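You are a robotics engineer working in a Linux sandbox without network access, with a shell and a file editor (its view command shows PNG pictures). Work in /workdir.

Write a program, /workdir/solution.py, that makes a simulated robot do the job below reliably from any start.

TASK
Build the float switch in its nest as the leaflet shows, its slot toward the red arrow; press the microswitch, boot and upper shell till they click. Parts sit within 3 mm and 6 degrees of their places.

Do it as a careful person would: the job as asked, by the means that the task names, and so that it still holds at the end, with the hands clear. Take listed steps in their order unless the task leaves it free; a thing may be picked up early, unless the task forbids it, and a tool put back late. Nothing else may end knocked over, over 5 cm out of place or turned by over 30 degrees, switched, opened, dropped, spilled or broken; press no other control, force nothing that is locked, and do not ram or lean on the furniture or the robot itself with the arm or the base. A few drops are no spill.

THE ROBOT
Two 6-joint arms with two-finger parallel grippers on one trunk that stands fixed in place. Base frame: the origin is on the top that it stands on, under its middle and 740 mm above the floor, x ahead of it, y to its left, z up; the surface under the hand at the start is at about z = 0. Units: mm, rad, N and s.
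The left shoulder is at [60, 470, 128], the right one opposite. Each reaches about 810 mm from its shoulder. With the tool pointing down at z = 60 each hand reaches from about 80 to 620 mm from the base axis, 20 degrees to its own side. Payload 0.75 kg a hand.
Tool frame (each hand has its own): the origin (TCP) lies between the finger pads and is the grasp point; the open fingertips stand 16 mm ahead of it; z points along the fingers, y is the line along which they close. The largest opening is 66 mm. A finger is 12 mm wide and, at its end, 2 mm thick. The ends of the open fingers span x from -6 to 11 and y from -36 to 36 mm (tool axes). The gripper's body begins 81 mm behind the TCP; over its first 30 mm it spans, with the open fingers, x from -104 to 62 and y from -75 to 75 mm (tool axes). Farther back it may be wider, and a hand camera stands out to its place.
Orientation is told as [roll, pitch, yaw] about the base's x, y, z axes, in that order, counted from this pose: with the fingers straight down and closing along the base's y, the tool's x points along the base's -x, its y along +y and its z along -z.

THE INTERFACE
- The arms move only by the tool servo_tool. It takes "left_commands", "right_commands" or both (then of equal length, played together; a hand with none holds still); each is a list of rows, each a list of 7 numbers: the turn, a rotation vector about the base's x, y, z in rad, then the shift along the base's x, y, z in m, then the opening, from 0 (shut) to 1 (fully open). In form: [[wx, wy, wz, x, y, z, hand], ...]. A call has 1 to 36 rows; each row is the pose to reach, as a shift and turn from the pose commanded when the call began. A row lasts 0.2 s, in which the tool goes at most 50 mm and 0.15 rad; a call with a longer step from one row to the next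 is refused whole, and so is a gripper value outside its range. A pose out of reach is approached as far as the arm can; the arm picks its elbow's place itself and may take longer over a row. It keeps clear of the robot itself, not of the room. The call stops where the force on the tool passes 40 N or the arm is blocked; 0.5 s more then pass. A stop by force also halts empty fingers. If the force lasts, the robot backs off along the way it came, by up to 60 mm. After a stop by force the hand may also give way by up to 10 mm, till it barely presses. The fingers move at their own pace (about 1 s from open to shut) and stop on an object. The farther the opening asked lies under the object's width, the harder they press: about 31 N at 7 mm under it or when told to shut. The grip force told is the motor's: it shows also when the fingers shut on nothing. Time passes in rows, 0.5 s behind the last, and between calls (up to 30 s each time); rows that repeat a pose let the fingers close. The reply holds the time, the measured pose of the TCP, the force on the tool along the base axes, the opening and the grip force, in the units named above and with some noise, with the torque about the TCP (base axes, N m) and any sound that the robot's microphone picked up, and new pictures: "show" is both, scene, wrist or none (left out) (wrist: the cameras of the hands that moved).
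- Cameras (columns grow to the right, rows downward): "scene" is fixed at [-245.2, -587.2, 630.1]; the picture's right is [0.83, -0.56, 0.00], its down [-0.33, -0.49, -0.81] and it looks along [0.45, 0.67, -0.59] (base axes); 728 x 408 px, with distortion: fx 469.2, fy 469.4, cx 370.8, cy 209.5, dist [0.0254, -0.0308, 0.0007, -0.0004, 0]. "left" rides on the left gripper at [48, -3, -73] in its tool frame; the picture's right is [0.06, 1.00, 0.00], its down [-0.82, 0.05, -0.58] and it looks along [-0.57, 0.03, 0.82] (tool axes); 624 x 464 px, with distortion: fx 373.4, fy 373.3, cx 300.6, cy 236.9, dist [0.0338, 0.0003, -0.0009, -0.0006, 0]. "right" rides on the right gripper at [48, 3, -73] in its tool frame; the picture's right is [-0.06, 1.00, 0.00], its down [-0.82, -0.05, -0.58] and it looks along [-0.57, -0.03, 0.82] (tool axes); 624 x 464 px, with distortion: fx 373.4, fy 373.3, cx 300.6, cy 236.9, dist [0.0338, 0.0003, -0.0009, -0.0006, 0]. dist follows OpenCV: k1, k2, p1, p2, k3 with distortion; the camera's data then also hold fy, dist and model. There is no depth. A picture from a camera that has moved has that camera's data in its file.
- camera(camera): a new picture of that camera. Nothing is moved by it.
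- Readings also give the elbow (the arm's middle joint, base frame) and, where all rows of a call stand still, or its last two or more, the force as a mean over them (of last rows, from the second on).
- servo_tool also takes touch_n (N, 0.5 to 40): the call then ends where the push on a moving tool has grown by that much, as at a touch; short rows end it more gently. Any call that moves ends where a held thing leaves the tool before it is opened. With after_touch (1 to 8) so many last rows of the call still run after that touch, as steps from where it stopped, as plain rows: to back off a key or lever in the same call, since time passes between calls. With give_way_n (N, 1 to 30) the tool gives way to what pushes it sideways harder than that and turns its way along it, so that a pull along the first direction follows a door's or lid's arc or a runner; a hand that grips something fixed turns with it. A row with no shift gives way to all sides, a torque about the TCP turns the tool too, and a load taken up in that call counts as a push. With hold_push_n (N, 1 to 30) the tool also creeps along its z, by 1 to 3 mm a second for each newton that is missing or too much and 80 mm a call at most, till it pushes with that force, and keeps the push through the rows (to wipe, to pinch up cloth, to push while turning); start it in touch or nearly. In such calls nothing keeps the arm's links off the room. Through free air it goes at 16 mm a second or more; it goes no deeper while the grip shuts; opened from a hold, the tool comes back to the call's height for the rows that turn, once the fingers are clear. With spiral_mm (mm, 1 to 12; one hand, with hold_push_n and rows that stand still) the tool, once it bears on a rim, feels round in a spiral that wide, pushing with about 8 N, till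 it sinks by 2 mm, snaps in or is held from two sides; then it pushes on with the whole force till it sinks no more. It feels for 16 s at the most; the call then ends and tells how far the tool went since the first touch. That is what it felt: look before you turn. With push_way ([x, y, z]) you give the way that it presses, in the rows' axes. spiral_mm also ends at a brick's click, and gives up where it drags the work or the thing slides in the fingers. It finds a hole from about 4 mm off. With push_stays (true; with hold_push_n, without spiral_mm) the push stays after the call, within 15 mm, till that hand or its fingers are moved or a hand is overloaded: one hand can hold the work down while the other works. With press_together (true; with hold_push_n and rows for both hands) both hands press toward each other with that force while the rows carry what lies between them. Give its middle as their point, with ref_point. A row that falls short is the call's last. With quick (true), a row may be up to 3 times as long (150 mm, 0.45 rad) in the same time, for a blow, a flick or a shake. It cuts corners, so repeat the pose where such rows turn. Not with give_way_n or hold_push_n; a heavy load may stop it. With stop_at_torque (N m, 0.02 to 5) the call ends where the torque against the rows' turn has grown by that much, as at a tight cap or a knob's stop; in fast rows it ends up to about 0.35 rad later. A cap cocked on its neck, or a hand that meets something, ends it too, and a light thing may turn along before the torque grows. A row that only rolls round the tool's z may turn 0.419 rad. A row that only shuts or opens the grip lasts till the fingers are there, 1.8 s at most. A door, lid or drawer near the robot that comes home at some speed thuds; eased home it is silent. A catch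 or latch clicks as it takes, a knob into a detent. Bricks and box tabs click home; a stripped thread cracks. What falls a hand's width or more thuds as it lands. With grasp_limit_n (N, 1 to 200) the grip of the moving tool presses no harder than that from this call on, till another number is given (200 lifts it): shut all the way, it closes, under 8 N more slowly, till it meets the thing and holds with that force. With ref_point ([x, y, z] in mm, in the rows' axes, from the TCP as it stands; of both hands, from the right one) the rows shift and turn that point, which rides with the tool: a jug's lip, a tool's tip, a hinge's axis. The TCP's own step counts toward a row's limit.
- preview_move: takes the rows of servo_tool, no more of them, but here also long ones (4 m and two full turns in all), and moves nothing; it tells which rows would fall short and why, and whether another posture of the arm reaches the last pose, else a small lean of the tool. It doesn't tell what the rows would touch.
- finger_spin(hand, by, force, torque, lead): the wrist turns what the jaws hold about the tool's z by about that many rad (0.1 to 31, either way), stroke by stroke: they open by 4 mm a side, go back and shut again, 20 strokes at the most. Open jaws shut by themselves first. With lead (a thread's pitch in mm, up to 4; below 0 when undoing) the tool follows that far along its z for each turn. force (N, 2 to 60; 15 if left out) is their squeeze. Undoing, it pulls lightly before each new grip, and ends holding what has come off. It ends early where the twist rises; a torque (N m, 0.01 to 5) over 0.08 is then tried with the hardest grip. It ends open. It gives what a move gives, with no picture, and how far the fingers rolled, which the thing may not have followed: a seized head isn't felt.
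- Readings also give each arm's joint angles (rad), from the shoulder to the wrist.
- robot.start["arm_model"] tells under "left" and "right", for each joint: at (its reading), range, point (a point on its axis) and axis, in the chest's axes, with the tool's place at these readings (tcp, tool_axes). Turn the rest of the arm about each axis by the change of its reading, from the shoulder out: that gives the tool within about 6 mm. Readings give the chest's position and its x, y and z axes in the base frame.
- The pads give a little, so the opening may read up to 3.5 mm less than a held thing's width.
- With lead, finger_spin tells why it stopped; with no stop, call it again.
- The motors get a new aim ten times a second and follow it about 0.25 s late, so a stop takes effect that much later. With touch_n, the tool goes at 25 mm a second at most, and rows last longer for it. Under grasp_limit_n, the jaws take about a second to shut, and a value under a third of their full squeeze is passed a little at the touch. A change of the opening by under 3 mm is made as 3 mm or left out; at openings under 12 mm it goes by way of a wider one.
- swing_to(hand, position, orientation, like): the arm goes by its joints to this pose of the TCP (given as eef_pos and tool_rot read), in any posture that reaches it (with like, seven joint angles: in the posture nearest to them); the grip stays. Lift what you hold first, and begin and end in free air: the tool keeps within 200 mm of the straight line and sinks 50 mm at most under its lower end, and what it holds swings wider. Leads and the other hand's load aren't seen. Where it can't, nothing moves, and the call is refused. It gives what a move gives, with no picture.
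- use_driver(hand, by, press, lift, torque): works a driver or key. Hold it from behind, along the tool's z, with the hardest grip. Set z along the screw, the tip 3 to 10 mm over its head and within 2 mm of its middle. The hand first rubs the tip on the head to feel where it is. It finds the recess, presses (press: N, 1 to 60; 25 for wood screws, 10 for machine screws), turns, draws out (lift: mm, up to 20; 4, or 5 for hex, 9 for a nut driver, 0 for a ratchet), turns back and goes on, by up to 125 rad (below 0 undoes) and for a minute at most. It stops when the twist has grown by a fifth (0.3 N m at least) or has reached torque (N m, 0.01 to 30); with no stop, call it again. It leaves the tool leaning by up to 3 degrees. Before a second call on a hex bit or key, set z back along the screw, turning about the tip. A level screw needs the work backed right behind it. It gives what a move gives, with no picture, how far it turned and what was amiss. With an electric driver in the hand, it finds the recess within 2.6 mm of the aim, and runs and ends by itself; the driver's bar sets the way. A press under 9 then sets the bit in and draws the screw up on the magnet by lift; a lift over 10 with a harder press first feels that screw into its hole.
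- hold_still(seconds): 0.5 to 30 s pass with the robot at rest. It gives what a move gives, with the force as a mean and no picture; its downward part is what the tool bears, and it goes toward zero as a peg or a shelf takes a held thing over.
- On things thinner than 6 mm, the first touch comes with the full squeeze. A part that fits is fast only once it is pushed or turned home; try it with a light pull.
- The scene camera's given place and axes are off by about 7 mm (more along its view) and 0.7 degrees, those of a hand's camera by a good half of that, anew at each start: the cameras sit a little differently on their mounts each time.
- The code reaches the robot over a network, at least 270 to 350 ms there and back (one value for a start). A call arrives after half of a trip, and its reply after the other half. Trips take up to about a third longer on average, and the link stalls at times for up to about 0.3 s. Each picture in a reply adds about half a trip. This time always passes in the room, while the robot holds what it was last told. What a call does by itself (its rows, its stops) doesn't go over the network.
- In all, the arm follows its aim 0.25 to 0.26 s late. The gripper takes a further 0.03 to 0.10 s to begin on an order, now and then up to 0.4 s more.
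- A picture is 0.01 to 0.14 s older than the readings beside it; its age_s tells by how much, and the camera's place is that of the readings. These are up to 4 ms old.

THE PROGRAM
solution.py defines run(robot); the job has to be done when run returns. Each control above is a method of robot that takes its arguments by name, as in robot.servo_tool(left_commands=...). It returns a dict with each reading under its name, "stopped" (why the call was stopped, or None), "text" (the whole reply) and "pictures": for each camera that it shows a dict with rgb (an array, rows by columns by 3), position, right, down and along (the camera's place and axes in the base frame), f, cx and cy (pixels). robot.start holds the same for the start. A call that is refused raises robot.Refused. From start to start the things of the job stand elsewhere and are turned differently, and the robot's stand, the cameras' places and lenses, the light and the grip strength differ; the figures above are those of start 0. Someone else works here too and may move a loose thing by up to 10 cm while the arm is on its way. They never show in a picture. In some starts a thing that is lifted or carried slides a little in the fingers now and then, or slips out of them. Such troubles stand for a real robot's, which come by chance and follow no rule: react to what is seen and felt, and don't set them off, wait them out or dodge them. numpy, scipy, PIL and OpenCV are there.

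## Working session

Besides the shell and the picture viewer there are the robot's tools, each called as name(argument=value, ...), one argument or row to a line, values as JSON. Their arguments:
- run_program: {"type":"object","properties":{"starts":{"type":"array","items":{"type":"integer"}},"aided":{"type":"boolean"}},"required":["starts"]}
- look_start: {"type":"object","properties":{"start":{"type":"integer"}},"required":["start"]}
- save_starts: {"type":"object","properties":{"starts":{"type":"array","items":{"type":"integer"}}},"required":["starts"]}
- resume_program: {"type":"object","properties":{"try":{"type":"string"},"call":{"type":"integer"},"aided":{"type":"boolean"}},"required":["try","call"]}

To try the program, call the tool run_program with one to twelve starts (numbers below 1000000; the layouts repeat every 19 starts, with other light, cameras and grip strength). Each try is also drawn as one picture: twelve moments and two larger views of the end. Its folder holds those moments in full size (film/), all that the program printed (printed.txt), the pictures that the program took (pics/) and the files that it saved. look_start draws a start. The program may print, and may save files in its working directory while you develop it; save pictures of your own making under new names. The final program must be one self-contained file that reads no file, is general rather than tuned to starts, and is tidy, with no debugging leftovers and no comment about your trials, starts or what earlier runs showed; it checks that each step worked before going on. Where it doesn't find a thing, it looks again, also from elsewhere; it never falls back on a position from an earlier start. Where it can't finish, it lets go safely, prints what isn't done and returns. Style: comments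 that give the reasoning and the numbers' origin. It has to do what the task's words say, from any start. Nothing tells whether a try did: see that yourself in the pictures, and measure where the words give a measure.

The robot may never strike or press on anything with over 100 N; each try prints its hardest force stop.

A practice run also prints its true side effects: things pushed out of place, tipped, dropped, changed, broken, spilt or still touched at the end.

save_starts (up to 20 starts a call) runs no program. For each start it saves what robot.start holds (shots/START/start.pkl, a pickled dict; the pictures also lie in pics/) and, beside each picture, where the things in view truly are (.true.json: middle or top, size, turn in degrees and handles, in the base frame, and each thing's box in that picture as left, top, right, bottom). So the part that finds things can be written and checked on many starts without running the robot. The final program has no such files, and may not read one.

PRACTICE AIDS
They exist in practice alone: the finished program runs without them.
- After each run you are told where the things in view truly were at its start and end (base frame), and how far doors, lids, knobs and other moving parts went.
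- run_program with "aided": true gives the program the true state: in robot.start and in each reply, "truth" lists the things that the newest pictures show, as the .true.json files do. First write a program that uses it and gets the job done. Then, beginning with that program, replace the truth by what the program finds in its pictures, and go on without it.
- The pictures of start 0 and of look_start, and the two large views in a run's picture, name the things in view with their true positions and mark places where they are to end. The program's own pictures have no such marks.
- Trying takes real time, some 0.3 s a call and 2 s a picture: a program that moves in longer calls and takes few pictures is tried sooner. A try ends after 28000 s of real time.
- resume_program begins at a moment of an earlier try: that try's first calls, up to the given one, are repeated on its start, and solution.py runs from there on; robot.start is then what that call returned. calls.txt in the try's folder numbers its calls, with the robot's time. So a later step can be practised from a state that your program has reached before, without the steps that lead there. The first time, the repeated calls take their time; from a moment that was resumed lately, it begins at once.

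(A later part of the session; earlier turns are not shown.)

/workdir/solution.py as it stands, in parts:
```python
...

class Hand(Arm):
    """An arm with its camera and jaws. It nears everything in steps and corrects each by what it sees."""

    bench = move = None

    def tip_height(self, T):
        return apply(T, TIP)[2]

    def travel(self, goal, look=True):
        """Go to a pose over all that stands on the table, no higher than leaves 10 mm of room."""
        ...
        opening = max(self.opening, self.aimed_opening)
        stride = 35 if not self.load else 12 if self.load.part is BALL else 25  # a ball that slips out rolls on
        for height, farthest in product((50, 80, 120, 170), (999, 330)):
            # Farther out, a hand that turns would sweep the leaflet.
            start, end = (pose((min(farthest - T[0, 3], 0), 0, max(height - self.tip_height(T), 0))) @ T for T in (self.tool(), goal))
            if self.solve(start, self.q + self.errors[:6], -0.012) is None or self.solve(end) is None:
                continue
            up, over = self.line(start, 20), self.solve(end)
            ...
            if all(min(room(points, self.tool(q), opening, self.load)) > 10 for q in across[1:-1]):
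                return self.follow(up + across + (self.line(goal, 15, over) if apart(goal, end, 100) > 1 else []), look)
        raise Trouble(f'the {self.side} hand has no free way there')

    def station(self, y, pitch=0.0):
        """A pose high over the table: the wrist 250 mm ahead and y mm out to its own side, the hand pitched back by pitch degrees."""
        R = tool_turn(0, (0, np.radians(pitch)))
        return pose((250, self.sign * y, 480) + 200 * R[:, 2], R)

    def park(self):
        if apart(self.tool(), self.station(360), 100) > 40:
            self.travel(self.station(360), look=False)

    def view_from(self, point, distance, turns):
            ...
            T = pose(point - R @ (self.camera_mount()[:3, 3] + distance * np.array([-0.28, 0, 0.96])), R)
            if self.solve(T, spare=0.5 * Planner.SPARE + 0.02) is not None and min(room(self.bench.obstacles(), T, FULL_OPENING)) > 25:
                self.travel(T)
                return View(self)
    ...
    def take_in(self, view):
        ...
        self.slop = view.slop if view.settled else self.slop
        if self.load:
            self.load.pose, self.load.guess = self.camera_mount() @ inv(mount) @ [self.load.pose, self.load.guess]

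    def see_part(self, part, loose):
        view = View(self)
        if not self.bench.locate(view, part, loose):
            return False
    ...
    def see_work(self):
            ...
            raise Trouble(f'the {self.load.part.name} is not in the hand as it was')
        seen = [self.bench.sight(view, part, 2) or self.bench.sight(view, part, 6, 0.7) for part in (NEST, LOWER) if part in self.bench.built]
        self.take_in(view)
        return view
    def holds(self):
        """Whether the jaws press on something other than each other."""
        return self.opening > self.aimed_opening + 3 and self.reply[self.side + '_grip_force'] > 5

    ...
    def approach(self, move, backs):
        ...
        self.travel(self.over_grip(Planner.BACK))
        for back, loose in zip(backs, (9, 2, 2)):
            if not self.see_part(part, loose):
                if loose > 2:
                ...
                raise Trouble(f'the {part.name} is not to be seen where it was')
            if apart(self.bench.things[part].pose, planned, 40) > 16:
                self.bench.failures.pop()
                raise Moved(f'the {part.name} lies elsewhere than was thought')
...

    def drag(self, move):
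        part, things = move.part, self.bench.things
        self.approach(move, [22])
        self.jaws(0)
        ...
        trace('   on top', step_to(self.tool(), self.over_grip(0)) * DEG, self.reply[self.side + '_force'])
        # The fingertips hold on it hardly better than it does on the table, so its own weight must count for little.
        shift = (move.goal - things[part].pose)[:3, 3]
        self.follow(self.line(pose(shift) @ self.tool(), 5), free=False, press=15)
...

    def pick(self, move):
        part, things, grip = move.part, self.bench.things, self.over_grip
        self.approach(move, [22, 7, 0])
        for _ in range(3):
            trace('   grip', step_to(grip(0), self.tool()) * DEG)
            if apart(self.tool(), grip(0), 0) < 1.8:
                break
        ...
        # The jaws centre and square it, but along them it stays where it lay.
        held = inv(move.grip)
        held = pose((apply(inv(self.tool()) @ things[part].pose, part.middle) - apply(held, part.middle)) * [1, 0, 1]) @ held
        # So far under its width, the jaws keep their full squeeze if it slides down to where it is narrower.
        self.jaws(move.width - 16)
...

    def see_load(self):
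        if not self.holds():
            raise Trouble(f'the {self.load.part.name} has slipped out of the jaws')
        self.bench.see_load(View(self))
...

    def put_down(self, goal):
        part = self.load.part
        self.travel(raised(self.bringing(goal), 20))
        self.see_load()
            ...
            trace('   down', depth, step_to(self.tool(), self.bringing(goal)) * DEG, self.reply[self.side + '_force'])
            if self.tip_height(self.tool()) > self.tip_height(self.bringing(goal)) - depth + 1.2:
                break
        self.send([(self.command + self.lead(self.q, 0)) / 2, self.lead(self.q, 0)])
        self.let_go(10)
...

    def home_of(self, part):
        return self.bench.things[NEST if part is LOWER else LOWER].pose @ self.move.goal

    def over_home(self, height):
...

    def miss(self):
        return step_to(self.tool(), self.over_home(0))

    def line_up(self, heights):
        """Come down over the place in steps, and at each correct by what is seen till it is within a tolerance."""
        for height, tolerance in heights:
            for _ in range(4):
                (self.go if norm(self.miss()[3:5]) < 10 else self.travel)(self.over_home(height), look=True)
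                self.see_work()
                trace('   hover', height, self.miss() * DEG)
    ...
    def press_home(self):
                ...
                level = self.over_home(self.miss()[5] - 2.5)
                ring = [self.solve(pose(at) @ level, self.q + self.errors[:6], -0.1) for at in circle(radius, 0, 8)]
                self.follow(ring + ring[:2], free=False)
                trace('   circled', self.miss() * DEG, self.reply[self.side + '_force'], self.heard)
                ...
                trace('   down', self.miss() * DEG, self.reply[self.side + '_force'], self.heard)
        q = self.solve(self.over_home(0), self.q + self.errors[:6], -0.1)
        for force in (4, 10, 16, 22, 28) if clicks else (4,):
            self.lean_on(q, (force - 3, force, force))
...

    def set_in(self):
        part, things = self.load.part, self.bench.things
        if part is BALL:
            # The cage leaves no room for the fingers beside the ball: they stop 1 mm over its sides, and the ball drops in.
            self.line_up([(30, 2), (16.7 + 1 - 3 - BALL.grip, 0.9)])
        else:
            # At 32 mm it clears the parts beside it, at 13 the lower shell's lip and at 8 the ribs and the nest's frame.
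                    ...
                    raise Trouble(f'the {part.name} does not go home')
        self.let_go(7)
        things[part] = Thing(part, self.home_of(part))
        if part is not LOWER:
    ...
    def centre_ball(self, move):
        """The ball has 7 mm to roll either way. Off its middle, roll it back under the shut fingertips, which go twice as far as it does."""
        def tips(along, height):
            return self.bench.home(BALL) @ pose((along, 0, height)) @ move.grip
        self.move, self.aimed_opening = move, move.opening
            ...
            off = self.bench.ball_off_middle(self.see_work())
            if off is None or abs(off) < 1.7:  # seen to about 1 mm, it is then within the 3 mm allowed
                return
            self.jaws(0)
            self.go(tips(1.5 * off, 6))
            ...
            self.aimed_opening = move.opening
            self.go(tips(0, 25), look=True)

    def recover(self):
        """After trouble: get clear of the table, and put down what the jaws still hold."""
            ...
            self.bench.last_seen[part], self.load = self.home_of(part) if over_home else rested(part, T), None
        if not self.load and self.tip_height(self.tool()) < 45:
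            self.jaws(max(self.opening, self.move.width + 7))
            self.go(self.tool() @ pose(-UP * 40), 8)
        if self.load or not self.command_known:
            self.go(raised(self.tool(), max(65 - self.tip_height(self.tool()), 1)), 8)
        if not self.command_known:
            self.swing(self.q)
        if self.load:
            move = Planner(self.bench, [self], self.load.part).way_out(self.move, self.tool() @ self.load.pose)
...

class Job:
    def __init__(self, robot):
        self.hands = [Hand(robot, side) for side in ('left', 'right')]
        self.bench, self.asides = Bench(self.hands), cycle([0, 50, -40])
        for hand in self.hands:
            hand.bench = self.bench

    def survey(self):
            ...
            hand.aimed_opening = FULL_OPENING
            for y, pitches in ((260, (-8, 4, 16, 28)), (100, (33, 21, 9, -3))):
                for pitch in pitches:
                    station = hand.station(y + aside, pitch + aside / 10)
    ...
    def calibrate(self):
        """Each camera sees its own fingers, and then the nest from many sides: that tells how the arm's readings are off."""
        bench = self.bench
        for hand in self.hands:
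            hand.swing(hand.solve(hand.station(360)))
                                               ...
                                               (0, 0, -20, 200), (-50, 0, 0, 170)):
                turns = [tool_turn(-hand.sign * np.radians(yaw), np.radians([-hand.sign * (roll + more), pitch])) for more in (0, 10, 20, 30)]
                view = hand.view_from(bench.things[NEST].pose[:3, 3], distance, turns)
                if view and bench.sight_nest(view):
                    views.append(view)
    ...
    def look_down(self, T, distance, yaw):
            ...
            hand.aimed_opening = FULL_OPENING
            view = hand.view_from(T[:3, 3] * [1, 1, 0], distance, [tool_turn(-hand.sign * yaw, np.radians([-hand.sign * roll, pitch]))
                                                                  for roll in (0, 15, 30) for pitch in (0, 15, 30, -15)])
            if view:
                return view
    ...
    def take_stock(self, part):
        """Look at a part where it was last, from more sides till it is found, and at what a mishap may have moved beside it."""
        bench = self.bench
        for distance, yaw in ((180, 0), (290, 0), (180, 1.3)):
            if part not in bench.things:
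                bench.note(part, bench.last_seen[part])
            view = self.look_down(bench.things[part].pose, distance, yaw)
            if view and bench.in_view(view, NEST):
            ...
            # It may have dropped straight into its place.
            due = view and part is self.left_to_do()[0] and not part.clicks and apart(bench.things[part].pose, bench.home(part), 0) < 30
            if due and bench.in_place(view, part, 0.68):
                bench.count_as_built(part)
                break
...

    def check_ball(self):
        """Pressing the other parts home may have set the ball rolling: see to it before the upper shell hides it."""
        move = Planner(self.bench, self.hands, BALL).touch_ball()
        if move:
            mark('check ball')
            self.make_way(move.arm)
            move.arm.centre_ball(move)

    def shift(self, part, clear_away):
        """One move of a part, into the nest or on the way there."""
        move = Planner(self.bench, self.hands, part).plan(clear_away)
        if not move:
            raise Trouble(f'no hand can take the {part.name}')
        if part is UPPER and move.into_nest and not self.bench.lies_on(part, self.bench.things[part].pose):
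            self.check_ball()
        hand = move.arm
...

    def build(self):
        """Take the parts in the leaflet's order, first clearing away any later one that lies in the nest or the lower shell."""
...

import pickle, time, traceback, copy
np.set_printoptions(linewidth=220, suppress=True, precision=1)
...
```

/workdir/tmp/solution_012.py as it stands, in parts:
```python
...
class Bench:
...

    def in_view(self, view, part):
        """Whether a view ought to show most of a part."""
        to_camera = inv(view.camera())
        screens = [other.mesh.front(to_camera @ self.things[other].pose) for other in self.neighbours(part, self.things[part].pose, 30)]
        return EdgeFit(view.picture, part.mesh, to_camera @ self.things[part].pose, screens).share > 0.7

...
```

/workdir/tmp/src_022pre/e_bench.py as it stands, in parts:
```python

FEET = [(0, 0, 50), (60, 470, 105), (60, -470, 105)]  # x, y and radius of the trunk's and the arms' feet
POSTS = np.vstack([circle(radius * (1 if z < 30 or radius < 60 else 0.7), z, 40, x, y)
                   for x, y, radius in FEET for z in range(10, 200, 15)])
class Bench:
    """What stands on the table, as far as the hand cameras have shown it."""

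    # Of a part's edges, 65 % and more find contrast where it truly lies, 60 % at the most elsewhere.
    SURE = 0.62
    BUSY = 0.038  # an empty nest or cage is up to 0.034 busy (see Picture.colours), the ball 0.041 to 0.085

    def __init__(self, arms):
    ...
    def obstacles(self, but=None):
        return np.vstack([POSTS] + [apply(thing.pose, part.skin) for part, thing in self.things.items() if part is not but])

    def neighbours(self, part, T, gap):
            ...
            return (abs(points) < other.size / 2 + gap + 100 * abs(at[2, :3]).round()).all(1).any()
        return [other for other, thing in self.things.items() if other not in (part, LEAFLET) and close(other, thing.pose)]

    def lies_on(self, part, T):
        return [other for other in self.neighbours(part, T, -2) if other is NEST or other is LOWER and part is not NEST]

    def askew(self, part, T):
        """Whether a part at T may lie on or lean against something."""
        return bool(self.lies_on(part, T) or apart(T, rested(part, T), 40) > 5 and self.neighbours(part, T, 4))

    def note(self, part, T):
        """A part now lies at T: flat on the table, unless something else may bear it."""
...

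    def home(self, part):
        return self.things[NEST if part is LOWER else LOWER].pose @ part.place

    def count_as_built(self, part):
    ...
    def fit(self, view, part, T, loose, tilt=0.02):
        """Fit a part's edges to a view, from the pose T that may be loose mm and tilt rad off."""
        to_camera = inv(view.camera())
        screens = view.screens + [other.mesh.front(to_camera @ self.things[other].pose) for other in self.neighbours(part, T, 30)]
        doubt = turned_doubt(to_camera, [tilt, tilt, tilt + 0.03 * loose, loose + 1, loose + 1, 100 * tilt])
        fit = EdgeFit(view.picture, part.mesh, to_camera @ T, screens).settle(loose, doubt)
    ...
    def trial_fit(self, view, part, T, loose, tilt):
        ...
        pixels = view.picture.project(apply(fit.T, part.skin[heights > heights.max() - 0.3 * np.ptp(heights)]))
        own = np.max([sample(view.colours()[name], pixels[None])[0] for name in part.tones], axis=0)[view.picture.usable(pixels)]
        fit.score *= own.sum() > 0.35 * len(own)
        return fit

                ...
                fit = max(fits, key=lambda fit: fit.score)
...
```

```bash
cd /workdir && python - <<'E'
from ed import *
sub('e_bench','''FEET = [(0, 0, 50), (60, 470, 105), (60, -470, 105)]  # x, y and radius of the trunk's and the arms' feet
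''','''# The trunk's and the arms' feet as x, y and radius, and points on the posts that stand on them.
FEET = [(0, 0, 50), (60, 470, 105), (60, -470, 105)]
''',
'''    """What stands on the table, as far as the hand cameras have shown it."""

    # Of a part's edges, 65 % and more find contrast where it truly lies, 60 % at the most elsewhere.
    SURE = 0.62
    BUSY = 0.038  # an empty nest or cage is up to 0.034 busy (see Picture.colours), the ball 0.041 to 0.085
''','''    """What stands on the table, as far as the hand cameras have shown it."""

    SURE = 0.62   # of a part's edges, 65 % and more mostly find contrast where it truly lies, under 60 % elsewhere
    LIKELY = 0.36  # a part's merit (see candidate) is about 0.5 to 0.85 where it truly lies, up to 0.35 elsewhere
    BUSY = 0.038  # an empty nest or cage is up to 0.034 busy (see Picture.colours), the ball 0.041 to 0.085
'''.replace('SURE = 0.62   #','SURE = 0.62    #').replace('BUSY = 0.038  #','BUSY = 0.038   #'),
'''        return np.vstack([POSTS] + [apply(thing.pose, part.skin) for part, thing in self.things.items() if part is not but])
''','''        """Points on all that a hand must keep clear of."""
        return np.vstack([POSTS, *(apply(thing.pose, part.skin) for part, thing in self.things.items() if part is not but)])
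''',
'''        return [other for other, thing in self.things.items() if other not in (part, LEAFLET) and close(other, thing.pose)]

    def lies_on(self, part, T):
''','''        return [other for other, thing in self.things.items() if other not in (part, LEAFLET) and close(other, thing.pose)]

    def screens(self, view, part, T, gap=30):
        """The triangles of the things near a part at T that may hide it in a view."""
        to_camera = inv(view.camera())
        return [other.mesh.front(to_camera @ self.things[other].pose) for other in self.neighbours(part, T, gap)]

    def lies_on(self, part, T):
        """Which of the nest and the lower shell a part at T overlaps."""
''',
'''    def home(self, part):
''','''    def home(self, part):
        """Where a part belongs."""
''',
'''        to_camera = inv(view.camera())
        screens = view.screens + [other.mesh.front(to_camera @ self.things[other].pose) for other in self.neighbours(part, T, 30)]
''','''        to_camera, screens = inv(view.camera()), view.screens + self.screens(view, part, T)
''',
'''        own = np.max([sample(view.colours()[name], pixels[None])[0] for name in part.tones], axis=0)[view.picture.usable(pixels)]
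''','''        own = np.max([sample(view.colours()[name], pixels[None])[0] for name in part.tones], axis=0)
        own = own[view.picture.usable(pixels)]
''',
'''        """Of the best few matches in a view, the one that suits colours and edges best: (merit, pose, fit) or None."""
''','''        """Of the best few matches in a view, the one of most merit, which is its colours' score times
        its edges': (merit, pose, fit) or None."""
''',
'''                starts = [T @ nudged(pose(part.middle), np.r_[T[:2, :3].T @ lean, 0, 0, 0]) @ pose(-part.middle) for lean in leans]
''','''                starts = [T @ pose(part.middle, turn(T[:2, :3].T @ lean)) @ pose(-part.middle) for lean in leans]
''',
'''        if aslant and self.askew(part, view.camera() @ aslant[2].T) and -6 < apply(view.camera() @ aslant[2].T, part.feet)[:, 2].min() < 45:
            return max(filter(None, [flat_down, (0.9 * aslant[0], view.camera() @ aslant[2].T, aslant[2])]), key=lambda entry: entry[0])
        return flat_down
''','''        if aslant:
            # Something must bear it, and nothing is higher than 45 mm. Being freer, this fit must also be a tenth better.
            merit, T = 0.9 * aslant[0], view.camera() @ aslant[2].T
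            borne = self.askew(part, T) and -6 < apply(T, part.feet)[:, 2].min() < 45
            if borne and not (flat_down and flat_down[0] >= merit):
                return merit, T, aslant[2]
        return flat_down
''',
'''        table, paper = votes / np.maximum(counts, 1)
''','''        table, paper = votes / np.maximum(counts, 1)
        # It stands behind the parts and faces the robot to within 30 degrees.
''',
'''            score += image[np.clip(rows, 0, len(x) - 1).astype(int), np.clip(columns, 0, x.shape[1] - 1).astype(int)].mean(1)
''','''            score += image[rows.clip(0, x.shape[0] - 1).astype(int), columns.clip(0, x.shape[1] - 1).astype(int)].mean(1)
''',
'''        """Its plate and frame have parallel edges, on which a wrong fit gets up to 62 %: ask for more."""
''','''        """Tells whether a view shows the nest, also while the arm is so little known that it seems 90 mm off.
        Its plate and frame have parallel edges, on which a wrong fit gets up to 62 %: ask for more."""
''',
'''        found = sorted(((*entry, view) for entry, view in found if entry and entry[2].score > 0.7), key=lambda entry: -entry[0])
''','''        found = [(*entry, view) for entry, view in found if entry and entry[2].score > 0.7]
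        found.sort(key=lambda entry: -entry[0])
''',
'''merit > 0.36 and fit.score > self.SURE and not taken''','''merit > self.LIKELY and fit.score > self.SURE and not taken''',
'''                for _, other_T, other_fit, other, other_view in found:
''','''                # Other views of it help to tie the two arms together.
                for _, other_T, other_fit, other, other_view in found:
''',
'''            if merit > 0.62:
''','''            if merit > 0.62:  # it scores 0.7 and more; a bolt's head or another part's corner up to 0.55
''',
'''        return best ** 2, T @ flat(row - half[0], column - half[1], 0)
''','''        return best ** 2, T @ flat(row - half[0], column - half[1], 0)
''',
'''            def over_shell(x, y):
                return (abs(apply(inv(shell.pose), np.stack([x, y, 0 * x], -1))[..., :2]) < LOWER.size[:2] / 2).all(-1)
''','''            def over_shell(x, y):
                return (abs(apply(inv(shell.pose), np.stack([x, y, 0 * x], -1))[..., :2]) < LOWER.size[:2] / 2).all(-1)
''',
'''            around = (shell.pose @ BALL.place, (7, 2)) if CAGE in self.built else (self.things[NEST].pose, (46, 20))
''','''            # The half sizes are those of the cage's and the nest's inside, less the ball's radius.
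            around = (shell.pose @ BALL.place, (7, 2)) if CAGE in self.built else (self.things[NEST].pose, (46, 20))
''',
'''        """See a loose part from near by, where it was or wherever it has been moved to in this view."""
''','''        """See a loose part from near by, up to loose mm from where it was; tells whether it is seen.
        Failing that, seek it within 140 mm: someone may have moved it by 100."""
''',
'''(0.2 if found[2].score > 0.7 else 0.36)''','''(0.2 if found[2].score > 0.7 else self.LIKELY)''',
'''    def in_view(self, view, part, share=0.7):
        """Whether a view ought to show most of a part."""
        to_camera = inv(view.camera())
        screens = [other.mesh.front(to_camera @ self.things[other].pose) for other in self.neighbours(part, self.things[part].pose, 30)]
        return EdgeFit(view.picture, part.mesh, to_camera @ self.things[part].pose, screens).share > share
''','''    def in_view(self, view, part):
        """Whether a view ought to show most of a part."""
        T = self.things[part].pose
        return EdgeFit(view.picture, part.mesh, inv(view.camera()) @ T, self.screens(view, part, T)).share > 0.7
''',
'''        fit = self.fit(view, BALL, T, 2, 0.001)
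        off = apply(inv(self.home(BALL)) @ view.camera() @ fit.T, BALL.middle)[0]
        trace('    ball in cage', round(busy, 3), round(fit.score, 2), round(off, 1), round((inv(self.home(BALL)) @ T)[0, 3], 1))
        return None if busy < self.BUSY else off if fit.score > 0.8 else (inv(self.home(BALL)) @ T)[0, 3]
''','''        fit = self.fit(view, BALL, T, 2, 0.001)
        # Its outline tells that more exactly, where nearly all of it shows.
        off = apply(inv(self.home(BALL)) @ (view.camera() @ fit.T if fit.score > 0.8 else T), BALL.middle)[0]
        trace('    ball in cage', round(busy, 3), round(fit.score, 2), round(off, 1), round((inv(self.home(BALL)) @ T)[0, 3], 1))
        return None if busy < self.BUSY else off
''',
'''        """Whether a view shows a part in its place."""
''','''        """Whether a view shows a part in its place, within the 3 mm and 6 degrees that the task allows."""
''')
between('e_bench','    def see_load(',None,'''    def see_load(self, view):
        """Fit what the hand holds; tells whether it is seen. The jaws centre and square it,
        but it may have slid down and pitched between them."""
        load, camera, to_camera = view.arm.load, view.camera(), inv(view.arm.camera_mount())
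        screens = self.screens(view, load.part, camera @ to_camera @ load.pose, 20)
        down, pitching = -camera[2, :3] @ to_camera[:3, :3] * [1, 0, 1], load.part is not BALL
        axes = to_camera @ pose(R=turn([0, np.arctan2(down[0], down[2]), 0]))
        # The doubts of a load that has stayed as it was taken, and of one that has slid; slides are of up to 6 mm each.
        stayed, slid = (turned_doubt(axes, [0.006, 0.006 + pitch * pitching, 0.006, 0.8, 0.4, slide])
                        for pitch, slide in ((0.01, 1), (0.08, 6)))

        def fit(T, loose):
            edges = EdgeFit(view.picture, load.part.mesh, to_camera @ T, screens)
            return edges.settle(loose, slid, edges.T)
        best = max(fit(load.pose, 0), fit(load.pose, 2), key=lambda edges: edges.score)
        for pitch, slide in product((0, 0.15, -0.15, 0.3, -0.3) if pitching else (0,), (2, 7, 12)):
            if best.score < 0.68:
                other = fit(pose(TIP + down * slide, turn([0, pitch, 0])) @ pose(-TIP) @ load.guess, 5)
                best = other if other.score > best.score + 0.08 else best
        if best.score > 0.5:
            # Weigh what is seen against how it was taken: as having stayed, unless that is 3 doubts less likely.
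            (offset, doubt), taken = best.verdict(), to_camera @ load.guess
            step = step_to(best.T, taken) + offset
            surprise = [step @ inv(prior + doubt) @ step for prior in (stayed, slid)]
            prior = slid if surprise[0] > surprise[1] + 3 ** 2 else stayed
            load.pose = inv(to_camera) @ nudged(taken, prior @ inv(prior + doubt) @ step)
            trace('    load', round(best.score, 2), round(best.share, 2), step_to(inv(to_camera) @ best.T, load.guess) * DEG, step_to(load.pose, load.guess) * DEG, 'SLID' * (prior is slid))
        trace('    load NOT SEEN', round(best.score, 2), round(best.share, 2)) if best.score <= 0.5 else None
        view.screens = [load.part.mesh.front(to_camera @ load.pose)]
        # The ball mirrors the fingers, so its outline may not show; the jaws' opening vouches for it.
        return best.score > 0.5 or load.part is BALL
''')

sub('f_plan','''    """The least gaps (mm) that the fingers, the gripper's body and the load of a tool at T leave to some points and to the table."""
''','''    """The least gaps that the fingers, the gripper's body and the load of a tool at T leave to some points
    and to the table."""
''',
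'''    points = points[(abs(points + [0, 0, 60]) < [130, 100, 150]).all(1)]
''','''    points = points[(abs(points + [0, 0, 60]) < [130, 100, 150]).all(1)]  # a box round the hand
''',
'''    gaps = [gap(FINGER_HULL, folded, FINGER), min(gap(planes, points, corners) for planes, corners in zip(BODY_HULLS, BODY)), 99]
    if load:
        near = apply(inv(load.pose), points)
        gaps[2] = gap(load.part.hull, near[norm(near, axis=1) < load.part.reach + 45], apply(load.pose, load.part.mesh.corners))
    return gaps
''','''    fingers = gap(FINGER_HULL, folded, FINGER)
    body = min(gap(planes, points, corners) for planes, corners in zip(BODY_HULLS, BODY))
    if not load:
        return fingers, body, 99
    near = apply(inv(load.pose), points)
    near = near[norm(near, axis=1) < load.part.reach + 45]
    return fingers, body, gap(load.part.hull, near, apply(load.pose, load.part.mesh.corners))
''',
'''    (0: it is dragged, not taken), the opening to come with, and where the part goes."""
''','''    (0: it is only touched from above), the opening to come with, and where the part goes: a pose
    on the table or, into the nest, one like Part.place."""
''',
'''    def to(self, goal, cost, into_nest=False):
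''','''    def to(self, goal, cost, into_nest=False):
        """This pick with a goal, at so much more cost."""
''',
'''    across the shell. Where no hand can take it like that, it is first put down elsewhere, or stood up."""
''','''    across the shell. Where no hand can take it like that, it is first put down elsewhere, or stood up.
    Costs weigh what makes a move less sure: a joint at its limit, tight jaws or a tight body cost 3 each,
    a radian of lean 4, and having gone wrong before 2."""
''',
'''    RELAY = 4.0  # what putting a part down on the way costs: as much as a joint at its limit, or a lean of 57 degrees
    # For each joint, rad from its limits: what must be left for corrections of some mm, and from where on it is at ease.
''','''    RELAY = 4.0  # what putting a part down on the way costs
    # For each joint, rad from its limits: what must be left for corrections of some mm, and from where on it is at ease.
''',
'''        # Among other things, a part may have to be taken by its top.
        rises = (0, 4, 8) if self.bench.askew(part, T) and part not in (LOWER, BALL) else (0,)
        for axis, sign, tilt, along, rise in product(axes, (1, -1), np.radians(tilts), (0, 20, -20) if long else (0,), rises):
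''','''        # A shell may be taken off its middle and, among other things, a part by its top.
        alongs = (0, 20, -20) if part in (LOWER, UPPER) else (0,)
        rises = (0, 4, 8) if self.bench.askew(part, T) and part not in (LOWER, BALL) else (0,)
        for axis, sign, tilt, along, rise in product(axes, (1, -1), np.radians(tilts), alongs, rises):
''',
'''        upright, long = up[2] > 0, part.size[0] > 100
''','',
'''        up = np.round(T[2, :3] / abs(T[2, :3]).max() * 0.51)
''','''        up = np.round(T[2, :3] / abs(T[2, :3]).max() * 0.51)  # the one of its own axes that points up most
''',
'''            # The lower corner of a leaning fingertip stays 3 mm over the table.
            tip = np.array([along, 0, max(part.grip, 3 + 5 * abs(np.sin(tilt)))]) if upright else part.middle
''','''            # The lower corner of a leaning fingertip stays 3 mm over the table, and the tip 4 mm under the part's top.
            tip = np.array([along, 0, max(part.grip, 3 + 5 * abs(np.sin(tilt)))]) if up[2] > 0 else part.middle
''',
'''                for play in (14, 10, 7, 5):
''','''                # The hand arrives within about 2 mm: open as wide as leaves the fingers' backs that much room.
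                for play in (14, 10, 7, 5):
''',
'''    def closing_axes(self, final):
''','''    def closing_axes(self, final):
        """The part's own axes along which the jaws may close on it; for the final move, only across the shell."""
''',
'''        """Free places on the table as (cost, place), those first that are little out of the way from T to the nest."""
        places, nest = np.mgrid[150:430:30.0, -360:361:30.0].reshape(2, -1).T, self.bench.things[NEST].pose[:2, 3]
''','''        """Free places on the table as (cost, place), those first that are little out of the way from T
        to the nest, have 45 mm of room all round and lie in the middle of the hands' reach."""
        places, nest = np.mgrid[150:430:30.0, -360:361:30.0].reshape(2, -1).T, self.bench.things[NEST].pose[:2, 3]
''',
'''        return [move for move in moves if room(POSTS[:0], rest @ move.grip, 0)[1] > 6 and (rest @ move.grip)[2, 2] < -0.63][:24]
''','''        # Leaning by over 51 degrees, or less to the side where it is wide, the gripper's body would meet the table.
        moves = [move for move in moves if (rest @ move.grip)[2, 2] < -np.cos(np.radians(51))]
        return [move for move in moves if room(np.empty((0, 3)), rest @ move.grip, 0)[1] > 6][:24]
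''',
'''    def same_rest(self, T):
''','''    def same_rest(self, T):
        """The resting pose that is most like T."""
''',
'''            steps = np.linspace(0, 1, 20)[1:, None] * shift
            return all(min(room(self.points, pose(step) @ tool, 0)) > 6 and cKDTree(low).query(skin + step)[0].min() > 5 for step in steps)
        for arm, lean, along in product(self.arms, np.radians([25, 32, 39, 46, 52]), (0, 30, -30) if part.size[0] > 100 else (0,)):
''','''            return all(min(room(self.points, pose(step) @ tool, 0)) > 6 and low.query(skin + step)[0].min() > 5
                       for step in np.linspace(0, 1, 20)[1:, None] * shift)
        alongs = (0, 30, -30) if part in (LOWER, UPPER) else (0,)
        for arm, lean, along in product(self.arms, np.radians([25, 32, 39, 46, 52]), alongs):
''',
'''        low, skin = self.points[self.points[:, 2] < 2 * middle[2]], apply(T, part.skin[::4])
''','''        low, skin = cKDTree(self.points[self.points[:, 2] < 2 * middle[2]]), apply(T, part.skin[::4])
''',
'''        for (_, spot), move in product(sorted(spots, key=lambda entry: norm(entry[1] - middle[:2]))[:12], sorted(moves, key=lambda move: move.cost)):
''','''        nearest = sorted((spot for _, spot in spots), key=lambda spot: norm(spot - middle[:2]))[:12]
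        for spot, move in product(nearest, sorted(moves, key=lambda move: move.cost)):
''')
between('f_plan','    def plan(',None,'''    def plan(self, clear_away=False):
        """The best next move, or None. A part that is only to be cleared away doesn't go into the nest."""
        T = self.bench.things[self.part].pose
        rest, spots = self.same_rest(T), self.spots(T)
        if T[2, 2] < 0.7:
            move = self.stand_up(T, spots) or self.relay(self.carries(T, rest), rest, spots, self.stand_up)
        else:
            direct = None if clear_away else self.direct(T)
            if direct and direct.cost < self.RELAY:
                return direct
            moves = self.carries(T, rest)
            move = self.relay(moves, rest, spots, self.direct, direct) or self.relay(moves, rest, spots, self.upright_pick)
        return move or self.drag(T, spots)
''')
E
grep -h "found ball" runs/01[249]_*/trace.txt runs/021_*/trace.txt | awk '{print $4}' | sort -n | tr '\n' ' '
```

```text
0.75 0.79 0.79 0.8 0.81 0.81 0.82 0.82 0.82 0.82 0.83 0.84 0.85 0.85 0.85 0.86 0.86 0.86 0.86 0.87 0.88 0.88 0.89 0.89 0.89 0.89 0.9 0.9 0.9 0.9 0.9 0.9 0.91 0.91 0.91 0.92 0.92 0.92 0.92 0.92 0.93 0.93 0.93 0.94 0.94 0.94 0.95 0.95 
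```

```bash
cd /workdir && python - <<'E'
from ed import *
sub('e_bench',"# it scores 0.7 and more; a bolt's head or another part's corner up to 0.55","# where it truly lies, its best view gives 0.75 and more")
sub('f_plan',"# Leaning by over 51 degrees, or less to the side where it is wide, the gripper's body would meet the table.",
 "# The gripper's body meets the table at a lean of some 50 degrees, toward its wide side sooner.")
sub('g_hand','''    bench = move = None

    def tip_height(self, T):
        return apply(T, TIP)[2]

''','''    bench = move = None

''',
'''class Hand(Arm):
''','''def tip_height(T):
    return apply(T, TIP)[2]


class Hand(Arm):
''',
'''        stride = 35 if not self.load else 12 if self.load.part is BALL else 25  # a ball that slips out rolls on
        for height, farthest in product((50, 80, 120, 170), (999, 330)):
            # Farther out, a hand that turns would sweep the leaflet.
            start, end = (pose((min(farthest - T[0, 3], 0), 0, max(height - self.tip_height(T), 0))) @ T for T in (self.tool(), goal))
''','''        stride = 35 if not self.load else 12 if self.load.part is BALL else 25  # a ball that slips out rolls on
        # Where a hand that turns would sweep the leaflet, it first draws back to x = 330.
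        for height, farthest in product((50, 80, 120, 170), (np.inf, 330)):
            start, end = (pose((min(farthest - T[0, 3], 0), 0, max(height - tip_height(T), 0))) @ T
                          for T in (self.tool(), goal))
''',
'''                return self.follow(up + across + (self.line(goal, 15, over) if apart(goal, end, 100) > 1 else []), look)
''','''                down = self.line(goal, 15, over) if apart(goal, end, 100) > 1 else []
                return self.follow(up + across + down, look)
''',
'''        """A pose high over the table: the wrist 250 mm ahead and y mm out to its own side, the hand pitched back by pitch degrees."""
''','''        """A pose high over the table and before the leaflet: the wrist y mm out to its own side,
        the hand pitched back by pitch degrees."""
''',
'''    def park(self):
''','''    def park(self):
        """Go where it is clear of the work and of the other hand."""
''',
'''            if self.solve(T, spare=0.5 * Planner.SPARE + 0.02) is not None and min(room(self.bench.obstacles(), T, FULL_OPENING)) > 25:
''','''            reached = self.solve(T, spare=0.5 * Planner.SPARE + 0.02) is not None
            if reached and min(room(self.bench.obstacles(), T, FULL_OPENING)) > 25:
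''',
'''        if self.load:
            self.load.pose, self.load.guess''','''        if self.load:
            # The load was seen from the camera, so it moves with the camera's estimated mount.
            self.load.pose, self.load.guess''',
'''    def see_part(self, part, loose):
''','''    def see_part(self, part, loose):
        """Tells whether the last picture shows a loose part."""
''',
'''        seen = [self.bench.sight(view, part, 2) or self.bench.sight(view, part, 6, 0.7) for part in (NEST, LOWER) if part in self.bench.built]
''','''        for part in (NEST, LOWER):
            if part in self.bench.built and not self.bench.sight(view, part, 2):
                self.bench.sight(view, part, 6, 0.7)
''',
'''        """Whether the jaws press on something other than each other."""
''','''        """Whether the jaws press on something other than each other; empty, they reach their aim within 3 mm."""
''',
'''        for back, loose in zip(backs, (9, 2, 2)):
''','''        # The survey has it to within 9 mm, a close view to within 2.
        for back, loose in zip(backs, (9, 2, 2)):
''',
'''            if apart(self.bench.things[part].pose, planned, 40) > 16:
''','''            if apart(self.bench.things[part].pose, planned, 40) > 16:  # beyond the room that the plan has left
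''',
'''    def drag(self, move):
''','''    def drag(self, move):
        """Draw a part over the table under the shut fingertips."""
''',
'''        # The fingertips hold on it hardly better than it does on the table, so its own weight must count for little.
''','''        # The fingertips hold on it hardly better than it does on the table; at 15 N its own weight counts for little.
''',
'''    def pick(self, move):
        part, things, grip = move.part, self.bench.things, self.over_grip
        self.approach(move, [22, 7, 0])
''','''    def pick(self, move):
        """Take a part and lift it."""
        part, things, grip = move.part, self.bench.things, self.over_grip
        self.approach(move, [22, 7, 0])
        # A move ends within about 1.5 mm of its aim, unless the hand has met something.
''',
'''        held = inv(move.grip)
        held = pose((apply(inv(self.tool()) @ things[part].pose, part.middle) - apply(held, part.middle)) * [1, 0, 1]) @ held
''','''        off = apply(inv(self.tool()) @ things[part].pose, part.middle) - apply(inv(move.grip), part.middle)
        held = pose(off * [1, 0, 1]) @ inv(move.grip)
''',
'''    def see_load(self):
''','''    def see_load(self):
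        """Make sure that the load is still there, and see how it is held."""
''',
'''    def put_down(self, goal):
''','''    def put_down(self, goal):
        """Set the load on the table, and see where it has come to lie."""
''',
'''            if self.tip_height(self.tool()) > self.tip_height(self.bringing(goal)) - depth + 1.2:
                break
''','''            if tip_height(self.tool()) > tip_height(self.bringing(goal)) - depth + 1.2:
                break
        # Take the pressure off first, or the fingers would jump down as they open.
''',
'''    def home_of(self, part):
''','''    def home_of(self, part):
        """Like Bench.home, but turned the way the part is being set in."""
''',
'''    def miss(self):
''','''    def miss(self):
        """The step by which the load is off its place."""
''',
'''        """Come down over the place in steps, and at each correct by what is seen till it is within a tolerance."""
        for height, tolerance in heights:
            for _ in range(4):
                (self.go if norm(self.miss()[3:5]) < 10 else self.travel)(self.over_home(height), look=True)
''','''        """Come down over the place in steps of (height, tolerance), and at each correct by what is seen
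        till no corner of the load is farther off than that."""
        for height, tolerance in heights:
            for _ in range(4):
                move = self.go if norm(self.miss()[3:5]) < 10 else self.travel
                move(self.over_home(height), look=True)
''',
'''                ring = [self.solve(pose(at) @ level, self.q + self.errors[:6], -0.1) for at in circle(radius, 0, 8)]
''','''                ring = [self.solve_near(pose(at) @ level, self.q, 0.1) for at in circle(radius, 0, 8)]
''',
'''        q = self.solve(self.over_home(0), self.q + self.errors[:6], -0.1)
''','''        q = self.solve_near(self.over_home(0), self.q, 0.1)
        # Push fits take 6 to 30 N. Press harder by steps till it clicks, staying under the 40 N that stop the arm.
''',
'''    def set_in(self):
''','''    def set_in(self):
        """Build the load in, let go, and make sure that it sits in its place."""
''',
'''            # The cage leaves no room for the fingers beside the ball: they stop 1 mm over its sides, and the ball drops in.
            self.line_up([(30, 2), (16.7 + 1 - 3 - BALL.grip, 0.9)])
''','''            # The cage has no room for the fingers beside the ball: they stop 1 mm over its sides, and the ball drops in.
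            self.line_up([(30, 2), (CAGE_SIDE + 1 - CAGE_FLOOR - BALL.grip, 0.9)])
''',
'''        self.let_go(7)
''','''        self.let_go(7)  # wider, the fingers would meet the lower shell's wall
''',
'''        """The ball has 7 mm to roll either way. Off its middle, roll it back under the shut fingertips, which go twice as far as it does."""
''','''        """The ball has 7 mm to roll either way. Off its middle, roll it back under the shut fingertips,
        which go twice as far as it does. Tells whether it is seen in the cage."""
''',
'''            if off is None or abs(off) < 1.7:  # seen to about 1 mm, it is then within the 3 mm allowed
                return
''','''            if off is None or abs(off) < 1.7:  # seen to about 1 mm, it is then within the 3 mm allowed
                break
''',
'''            self.go(tips(0, 25), look=True)
''','''            self.go(tips(0, 25), look=True)
        return off is not None
''',
'''        if not self.load and self.tip_height(self.tool()) < 45:
''','''        if not self.load and tip_height(self.tool()) < 45:  # lower, the fingers may be round something
''',
'''max(65 - self.tip_height(self.tool()), 1)''','''max(65 - tip_height(self.tool()), 1)''',
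'''        if not self.command_known:
            self.swing(self.q)
''','''        if not self.command_known:
            self.swing(self.q)  # on the spot, only to know the commanded pose again
''')

sub('h_job','''class Job:
''','''class Job:
    """Both hands at the bench. One works at a time, while the other is parked."""

    TRIES = 20  # moves and searches for one part; it needs up to 3, and each slip adds 2 or 3

''',
'''            for y, pitches in ((260, (-8, 4, 16, 28)), (100, (33, 21, 9, -3))):
''','''            # The fingers leave free a strip of about 25 degrees, so these views overlap by half.
            for y, pitches in ((260, (-8, 4, 16, 28)), (100, (33, 21, 9, -3))):
''',
'''        """Each camera sees its own fingers, and then the nest from many sides: that tells how the arm's readings are off."""
''','''        """Each camera sees its own fingers, and then the nest from many sides: that tells how the arm's
        readings are off. The leaflet, by which the table's free top is known, is placed anew as that improves."""
''',
'''                turns = [tool_turn(-hand.sign * np.radians(yaw), np.radians([-hand.sign * (roll + more), pitch])) for more in (0, 10, 20, 30)]
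''','''                turns = [tool_turn(-hand.sign * np.radians(yaw), np.radians([-hand.sign * (roll + more), pitch]))
                         for more in (0, 10, 20, 30)]
''',
'''            view = hand.view_from(T[:3, 3] * [1, 1, 0], distance, [tool_turn(-hand.sign * yaw, np.radians([-hand.sign * roll, pitch]))
                                                                  for roll in (0, 15, 30) for pitch in (0, 15, 30, -15)])
''','''            turns = [tool_turn(-hand.sign * yaw, np.radians([-hand.sign * roll, pitch]))
                     for roll in (0, 15, 30) for pitch in (0, 15, 30, -15)]
            view = hand.view_from(T[:3, 3] * [1, 1, 0], distance, turns)
''',
'''        """Look at a part where it was last, from more sides till it is found, and at what a mishap may have moved beside it."""
''','''        """Look for a part where it was last: from near, from higher up and from another side.
        Then look at what a mishap may have moved beside it."""
''',
'''            due = view and part is self.left_to_do()[0] and not part.clicks and apart(bench.things[part].pose, bench.home(part), 0) < 30
            if due and bench.in_place(view, part, 0.68):
''','''            due = view and part is self.left_to_do()[0] and not part.clicks
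            if due and apart(bench.things[part].pose, bench.home(part), 0) < 30 and bench.in_place(view, part, 0.68):
''',
'''        if part not in bench.things:
            raise Trouble(f'the {part.name} is not to be seen')
''','''        if part not in bench.things:
            print(f'The {part.name} is not to be seen.')
''')
between('h_job','    def check_ball(','    def shift(','''    def check_ball(self):
        """Pressing the other parts home may have set the ball rolling: see to it before the upper shell hides it."""
        bench, move = self.bench, Planner(self.bench, self.hands, BALL).touch_ball()
        if move:
            mark('check ball')
            self.make_way(move.arm)
            if move.arm.centre_ball(move):
                return
        views = (self.look_down(bench.home(BALL), 180, yaw) for yaw in (0, 1.3))
        if not any(view and bench.in_place(view, BALL) for view in views):
            bench.built.remove(BALL)
            bench.lose(BALL)
            raise Moved('the ball is no longer in its cage')

''')
between('h_job','    def build(',None,'''    def next_part(self, tries):
        """The part that is due by the leaflet, unless a later one must be seen to first: one whose place
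        isn't known, since no hand can keep clear of that, or one that lies in the nest or the lower shell."""
        things, (due, *later) = self.bench.things, self.left_to_do()
        unseen = [part for part in later if part not in things and tries[part] < 3]
        in_the_way = [part for part in later if part in things and self.bench.lies_on(part, things[part].pose)]
        return (unseen + in_the_way + [due])[0]

    def build(self):
        """Move part after part; after trouble, first get clear and find that part again."""
        tries, troubled = dict.fromkeys(ORDER, 0), None
        while self.left_to_do():
            part = troubled or self.next_part(tries)
            tries[part] += 1
            if tries[part] > self.TRIES:
                raise GiveUp(f"the {part.name} {'would not go in' if part in self.bench.things else 'was not found'}")
            try:
                if troubled or part not in self.bench.things:
                    mark('find ' + part.name)
                    for hand in self.hands:
                        hand.recover()
                    if part not in self.bench.built:
                        self.find(part)
                    troubled = None
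                else:
                    self.shift(part, clear_away=part is not self.left_to_do()[0])
            except (Trouble, np.linalg.LinAlgError) as trouble:
                print(f'Trying again: {trouble}.')
                trace('TROUBLE', trouble)
                troubled = None if isinstance(trouble, Moved) else part

    def wind_up(self):
        """Put down what a hand still holds and take both hands away."""
        for hand in self.hands:
            try:
                hand.recover()
                hand.park()
            except (Trouble, GiveUp) as trouble:
                print(f'The {hand.side} hand is not put away: {trouble}.')


def run(robot):
    job = Job(robot)
    try:
        job.calibrate()
        job.build()
        print('The float switch is built.')
    except Exception as reason:  # whatever it is, no hand may be left holding or pressing on something
        trace(traceback.format_exc())
        print(f"Not done, as {reason}. Still to go in: {', '.join(part.name for part in job.left_to_do())}.")
    job.wind_up()
''')
E
cat > final.sh <<'E'
#!/bin/sh
cd /workdir && cat src/[a-h]_*.py | grep -v -E '^ *(trace|mark)\(' > solution.py && python -m py_compile solution.py && ! grep -n -E '\b(trace|mark)\(|DEG' solution.py
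E
chmod +x final.sh; ./final.sh; wc -l solution.py; awk 'length>125 {print FNR": "length}' solution.py; sed -n '/^# -* the job/,$p' solution.py
```

```text
1953 solution.py
# ---------------------------------------------------------------- the job

class Job:
    """Both hands at the bench. One works at a time, while the other is parked."""

    TRIES = 20  # moves and searches for one part; it needs up to 3, and each slip adds 2 or 3

    def __init__(self, robot):
        self.hands = [Hand(robot, side) for side in ('left', 'right')]
        self.bench, self.asides = Bench(self.hands), cycle([0, 50, -40])
        for hand in self.hands:
            hand.bench = self.bench

    def survey(self):
        """Pictures of the whole table, each hand of its half, and each time from other places than the last."""
        views, aside = [], next(self.asides)
        for hand in self.hands:
            self.make_way(hand)
            hand.aimed_opening = FULL_OPENING
            # The fingers leave free a strip of about 25 degrees, so these views overlap by half.
            for y, pitches in ((260, (-8, 4, 16, 28)), (100, (33, 21, 9, -3))):
                for pitch in pitches:
                    station = hand.station(y + aside, pitch + aside / 10)
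                    if hand.solve(station) is not None:
                        hand.travel(station)
                        views.append(View(hand))
            hand.park()
        return views

    def calibrate(self):
        """Each camera sees its own fingers, and then the nest from many sides: that tells how the arm's
        readings are off. The leaflet, by which the table's free top is known, is placed anew as that improves."""
        bench = self.bench
        for hand in self.hands:
            hand.swing(hand.solve(hand.station(360)))
        for hand in self.hands:
            for opening in (30, FULL_OPENING):
                hand.jaws(opening, look=True)
                bench.scene.sight_fingers(View(hand))
                bench.scene.solve()
        views = []
        for _ in range(3):
            views += self.survey()
            bench.find_leaflet(views)
            bench.find_nest(views)
            if NEST in bench.things:
                break
        else:
            raise GiveUp('the nest is not to be seen')
        bench.find_leaflet(views)
        for hand in self.hands:
            for yaw, roll, pitch, distance in ((0, 0, 0, 230), (50, 0, 20, 200), (100, 15, 0, 200), (100, 0, 0, 170),
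                                               (0, 0, -20, 200), (-50, 0, 0, 170)):
                turns = [tool_turn(-hand.sign * np.radians(yaw), np.radians([-hand.sign * (roll + more), pitch]))
                         for more in (0, 10, 20, 30)]
                view = hand.view_from(bench.things[NEST].pose[:3, 3], distance, turns)
                if view and bench.sight_nest(view):
                    views.append(view)
            hand.park()
        bench.find_leaflet(views)
        bench.find_parts(views, ORDER)
        bench.scene.lasting = len(bench.scene.sightings)

    def look_down(self, T, distance, yaw):
        """A view of a place from above, by the hand on its side or else by the other; None if neither gets there."""
        for hand in sorted(self.hands, key=lambda hand: -hand.sign * T[1, 3]):
            self.make_way(hand)
            hand.aimed_opening = FULL_OPENING
            turns = [tool_turn(-hand.sign * yaw, np.radians([-hand.sign * roll, pitch]))
                     for roll in (0, 15, 30) for pitch in (0, 15, 30, -15)]
            view = hand.view_from(T[:3, 3] * [1, 1, 0], distance, turns)
            if view:
                return view
        return None

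    def take_stock(self, part):
        """Look for a part where it was last: from near, from higher up and from another side.
        Then look at what a mishap may have moved beside it."""
        bench = self.bench
        for distance, yaw in ((180, 0), (290, 0), (180, 1.3)):
            if part not in bench.things:
                bench.note(part, bench.last_seen[part])
            view = self.look_down(bench.things[part].pose, distance, yaw)
            if view and bench.in_view(view, NEST):
                bench.sight(view, NEST, 6, 0.7)
            # It may have dropped straight into its place.
            due = view and part is self.left_to_do()[0] and not part.clicks
            if due and apart(bench.things[part].pose, bench.home(part), 0) < 30 and bench.in_place(view, part, 0.68):
                bench.count_as_built(part)
                break
            if view and bench.locate(view, part, 9):
                view.arm.take_in(view)
                break
            bench.lose(part)
        for other in ORDER if view else ():
            if other is part or other not in bench.things or not bench.in_view(view, other):
                continue
            if other not in bench.built:
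                if not bench.locate(view, other, 3):
                    bench.lose(other)
            elif other in (WEIGHT, CAGE, BALL) and not bench.in_place(view, other):
                bench.built.remove(other)
                bench.lose(other)

    def find(self, part):
        """Look for a part: round where it was last, then over the whole table."""
        bench = self.bench
        if part in bench.things or part in bench.last_seen:
            self.take_stock(part)
        if part not in bench.things:
            bench.find_parts(self.survey(), ORDER, fallen=True)
        if part not in bench.things:
            print(f'The {part.name} is not to be seen.')

    def make_way(self, hand):
        for other in self.hands:
            if other is not hand:
                other.park()

    def check_ball(self):
        """Pressing the other parts home may have set the ball rolling: see to it before the upper shell hides it."""
        bench, move = self.bench, Planner(self.bench, self.hands, BALL).touch_ball()
        if move:
            self.make_way(move.arm)
            if move.arm.centre_ball(move):
                return
        views = (self.look_down(bench.home(BALL), 180, yaw) for yaw in (0, 1.3))
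        if not any(view and bench.in_place(view, BALL) for view in views):
            bench.built.remove(BALL)
            bench.lose(BALL)
            raise Moved('the ball is no longer in its cage')

    def shift(self, part, clear_away):
        """One move of a part, into the nest or on the way there."""
        move = Planner(self.bench, self.hands, part).plan(clear_away)
        if not move:
            raise Trouble(f'no hand can take the {part.name}')
        if part is UPPER and move.into_nest and not self.bench.lies_on(part, self.bench.things[part].pose):
            self.check_ball()
        hand = move.arm
        self.make_way(hand)
        self.bench.failures.append(move)
        if not move.width:
            hand.drag(move)
        elif move.into_nest:
            hand.pick(move)
            hand.set_in()
        else:
            hand.pick(move)
            hand.put_down(move.goal)
        self.bench.failures.pop()

    def left_to_do(self):
        return [part for part in ORDER if part not in self.bench.built]

    def next_part(self, tries):
        """The part that is due by the leaflet, unless a later one must be seen to first: one whose place
        isn't known, since no hand can keep clear of that, or one that lies in the nest or the lower shell."""
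        things, (due, *later) = self.bench.things, self.left_to_do()
        unseen = [part for part in later if part not in things and tries[part] < 3]
        in_the_way = [part for part in later if part in things and self.bench.lies_on(part, things[part].pose)]
        return (unseen + in_the_way + [due])[0]

    def build(self):
        """Move part after part; after trouble, first get clear and find that part again."""
        tries, troubled = dict.fromkeys(ORDER, 0), None
        while self.left_to_do():
            part = troubled or self.next_part(tries)
            tries[part] += 1
            if tries[part] > self.TRIES:
                raise GiveUp(f"the {part.name} {'would not go in' if part in self.bench.things else 'was not found'}")
            try:
                if troubled or part not in self.bench.things:
                    for hand in self.hands:
                        hand.recover()
                    if part not in self.bench.built:
                        self.find(part)
                    troubled = None
                else:
                    self.shift(part, clear_away=part is not self.left_to_do()[0])
            except (Trouble, np.linalg.LinAlgError) as trouble:
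                print(f'Trying again: {trouble}.')
                troubled = None if isinstance(trouble, Moved) else part

    def wind_up(self):
        """Put down what a hand still holds and take both hands away."""
        for hand in self.hands:
            try:
                hand.recover()
                hand.park()
            except (Trouble, GiveUp) as trouble:
                print(f'The {hand.side} hand is not put away: {trouble}.')


def run(robot):
    job = Job(robot)
    try:
        job.calibrate()
        job.build()
        print('The float switch is built.')
    except Exception as reason:  # whatever it is, no hand may be left holding or pressing on something
        print(f"Not done, as {reason}. Still to go in: {', '.join(part.name for part in job.left_to_do())}.")
    job.wind_up()
```

```bash
cd /workdir && ./mk.sh && cp -r src tmp/src_022 && python - <<E
import ast,builtins,re
src=open('/workdir/solution.py').read()
src=src[:src.index('import pickle, time')]
t=ast.parse(src)
defs=[n.name for n in ast.walk(t) if isinstance(n,(ast.FunctionDef,ast.ClassDef))]
for d in sorted(set(defs)):
    if len(re.findall(r'\b'+d+r'\b',src))<2: print('unused def',d)
attrs={n.attr for n in ast.walk(t) if isinstance(n,ast.Attribute) and isinstance(n.ctx,ast.Store)}-{n.attr for n in ast.walk(t) if isinstance(n,ast.Attribute) and isinstance(n.ctx,ast.Load)}
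print('attrs never read',attrs)
for f in ast.walk(t):
    if isinstance(f,ast.FunctionDef):
        st={n.id for n in ast.walk(f) if isinstance(n,ast.Name) and isinstance(n.ctx,ast.Store)}|{a.arg for a in f.args.args}
        ld={n.id for n in ast.walk(f) if isinstance(n,ast.Name) and isinstance(n.ctx,ast.Load)}
        if st-ld-{'_','self'}: print(f.name,'unused',st-ld-{'_','self'})
allst={n.id for n in ast.walk(t) if isinstance(n,ast.Name) and isinstance(n.ctx,ast.Store)}|set(defs)|{a.arg for n in ast.walk(t) if isinstance(n,ast.arguments) for a in n.args}
print('undefined',{n.id for n in ast.walk(t) if isinstance(n,ast.Name)}-allst-set(dir(builtins)))
E
timeout 500 python t7.py 11 16 2>&1 | cut -c1-250
```

```text
unused def run
attrs never read set()
undefined {'product', 'cho_solve', 'lru_cache', 'trace', 'cho_factor', 'mark', 'reason', 'cycle', 'inv', 'traceback', 'norm', 'ConvexHull', 'trouble', 'cKDTree', 'cv2', 'DEG', 'refusal', 'np', 'arguments'}
11 [ 242. -126.] 14s ball: r0/14/7.4 | lowe: r0/8/0.9 | weig: r0/14/2.3 | cage: l0/14/6.9>(210,60|0) r0/14/2.3 | ball: r0/14/0.0 | micr: r11/14/18.9>(359,-99|11) l40/14/10.9>(360,-90|50) r0/14/0.1 | boot: r0/14/0.1 | uppe: r39/40/6.1>(150,-300|39) r0
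16 [294.  26.] 1s ball: l0/14/5.6 | lowe: l0/8/0.0 | weig: l0/14/0.0 | cage: l0/14/1.9 | ball: l0/14/0.0 | micr: r40/14/13.5>(300,-150|50) r0/14/0.0 | boot: r0/14/0.0 | uppe: r0/8/0.0
```

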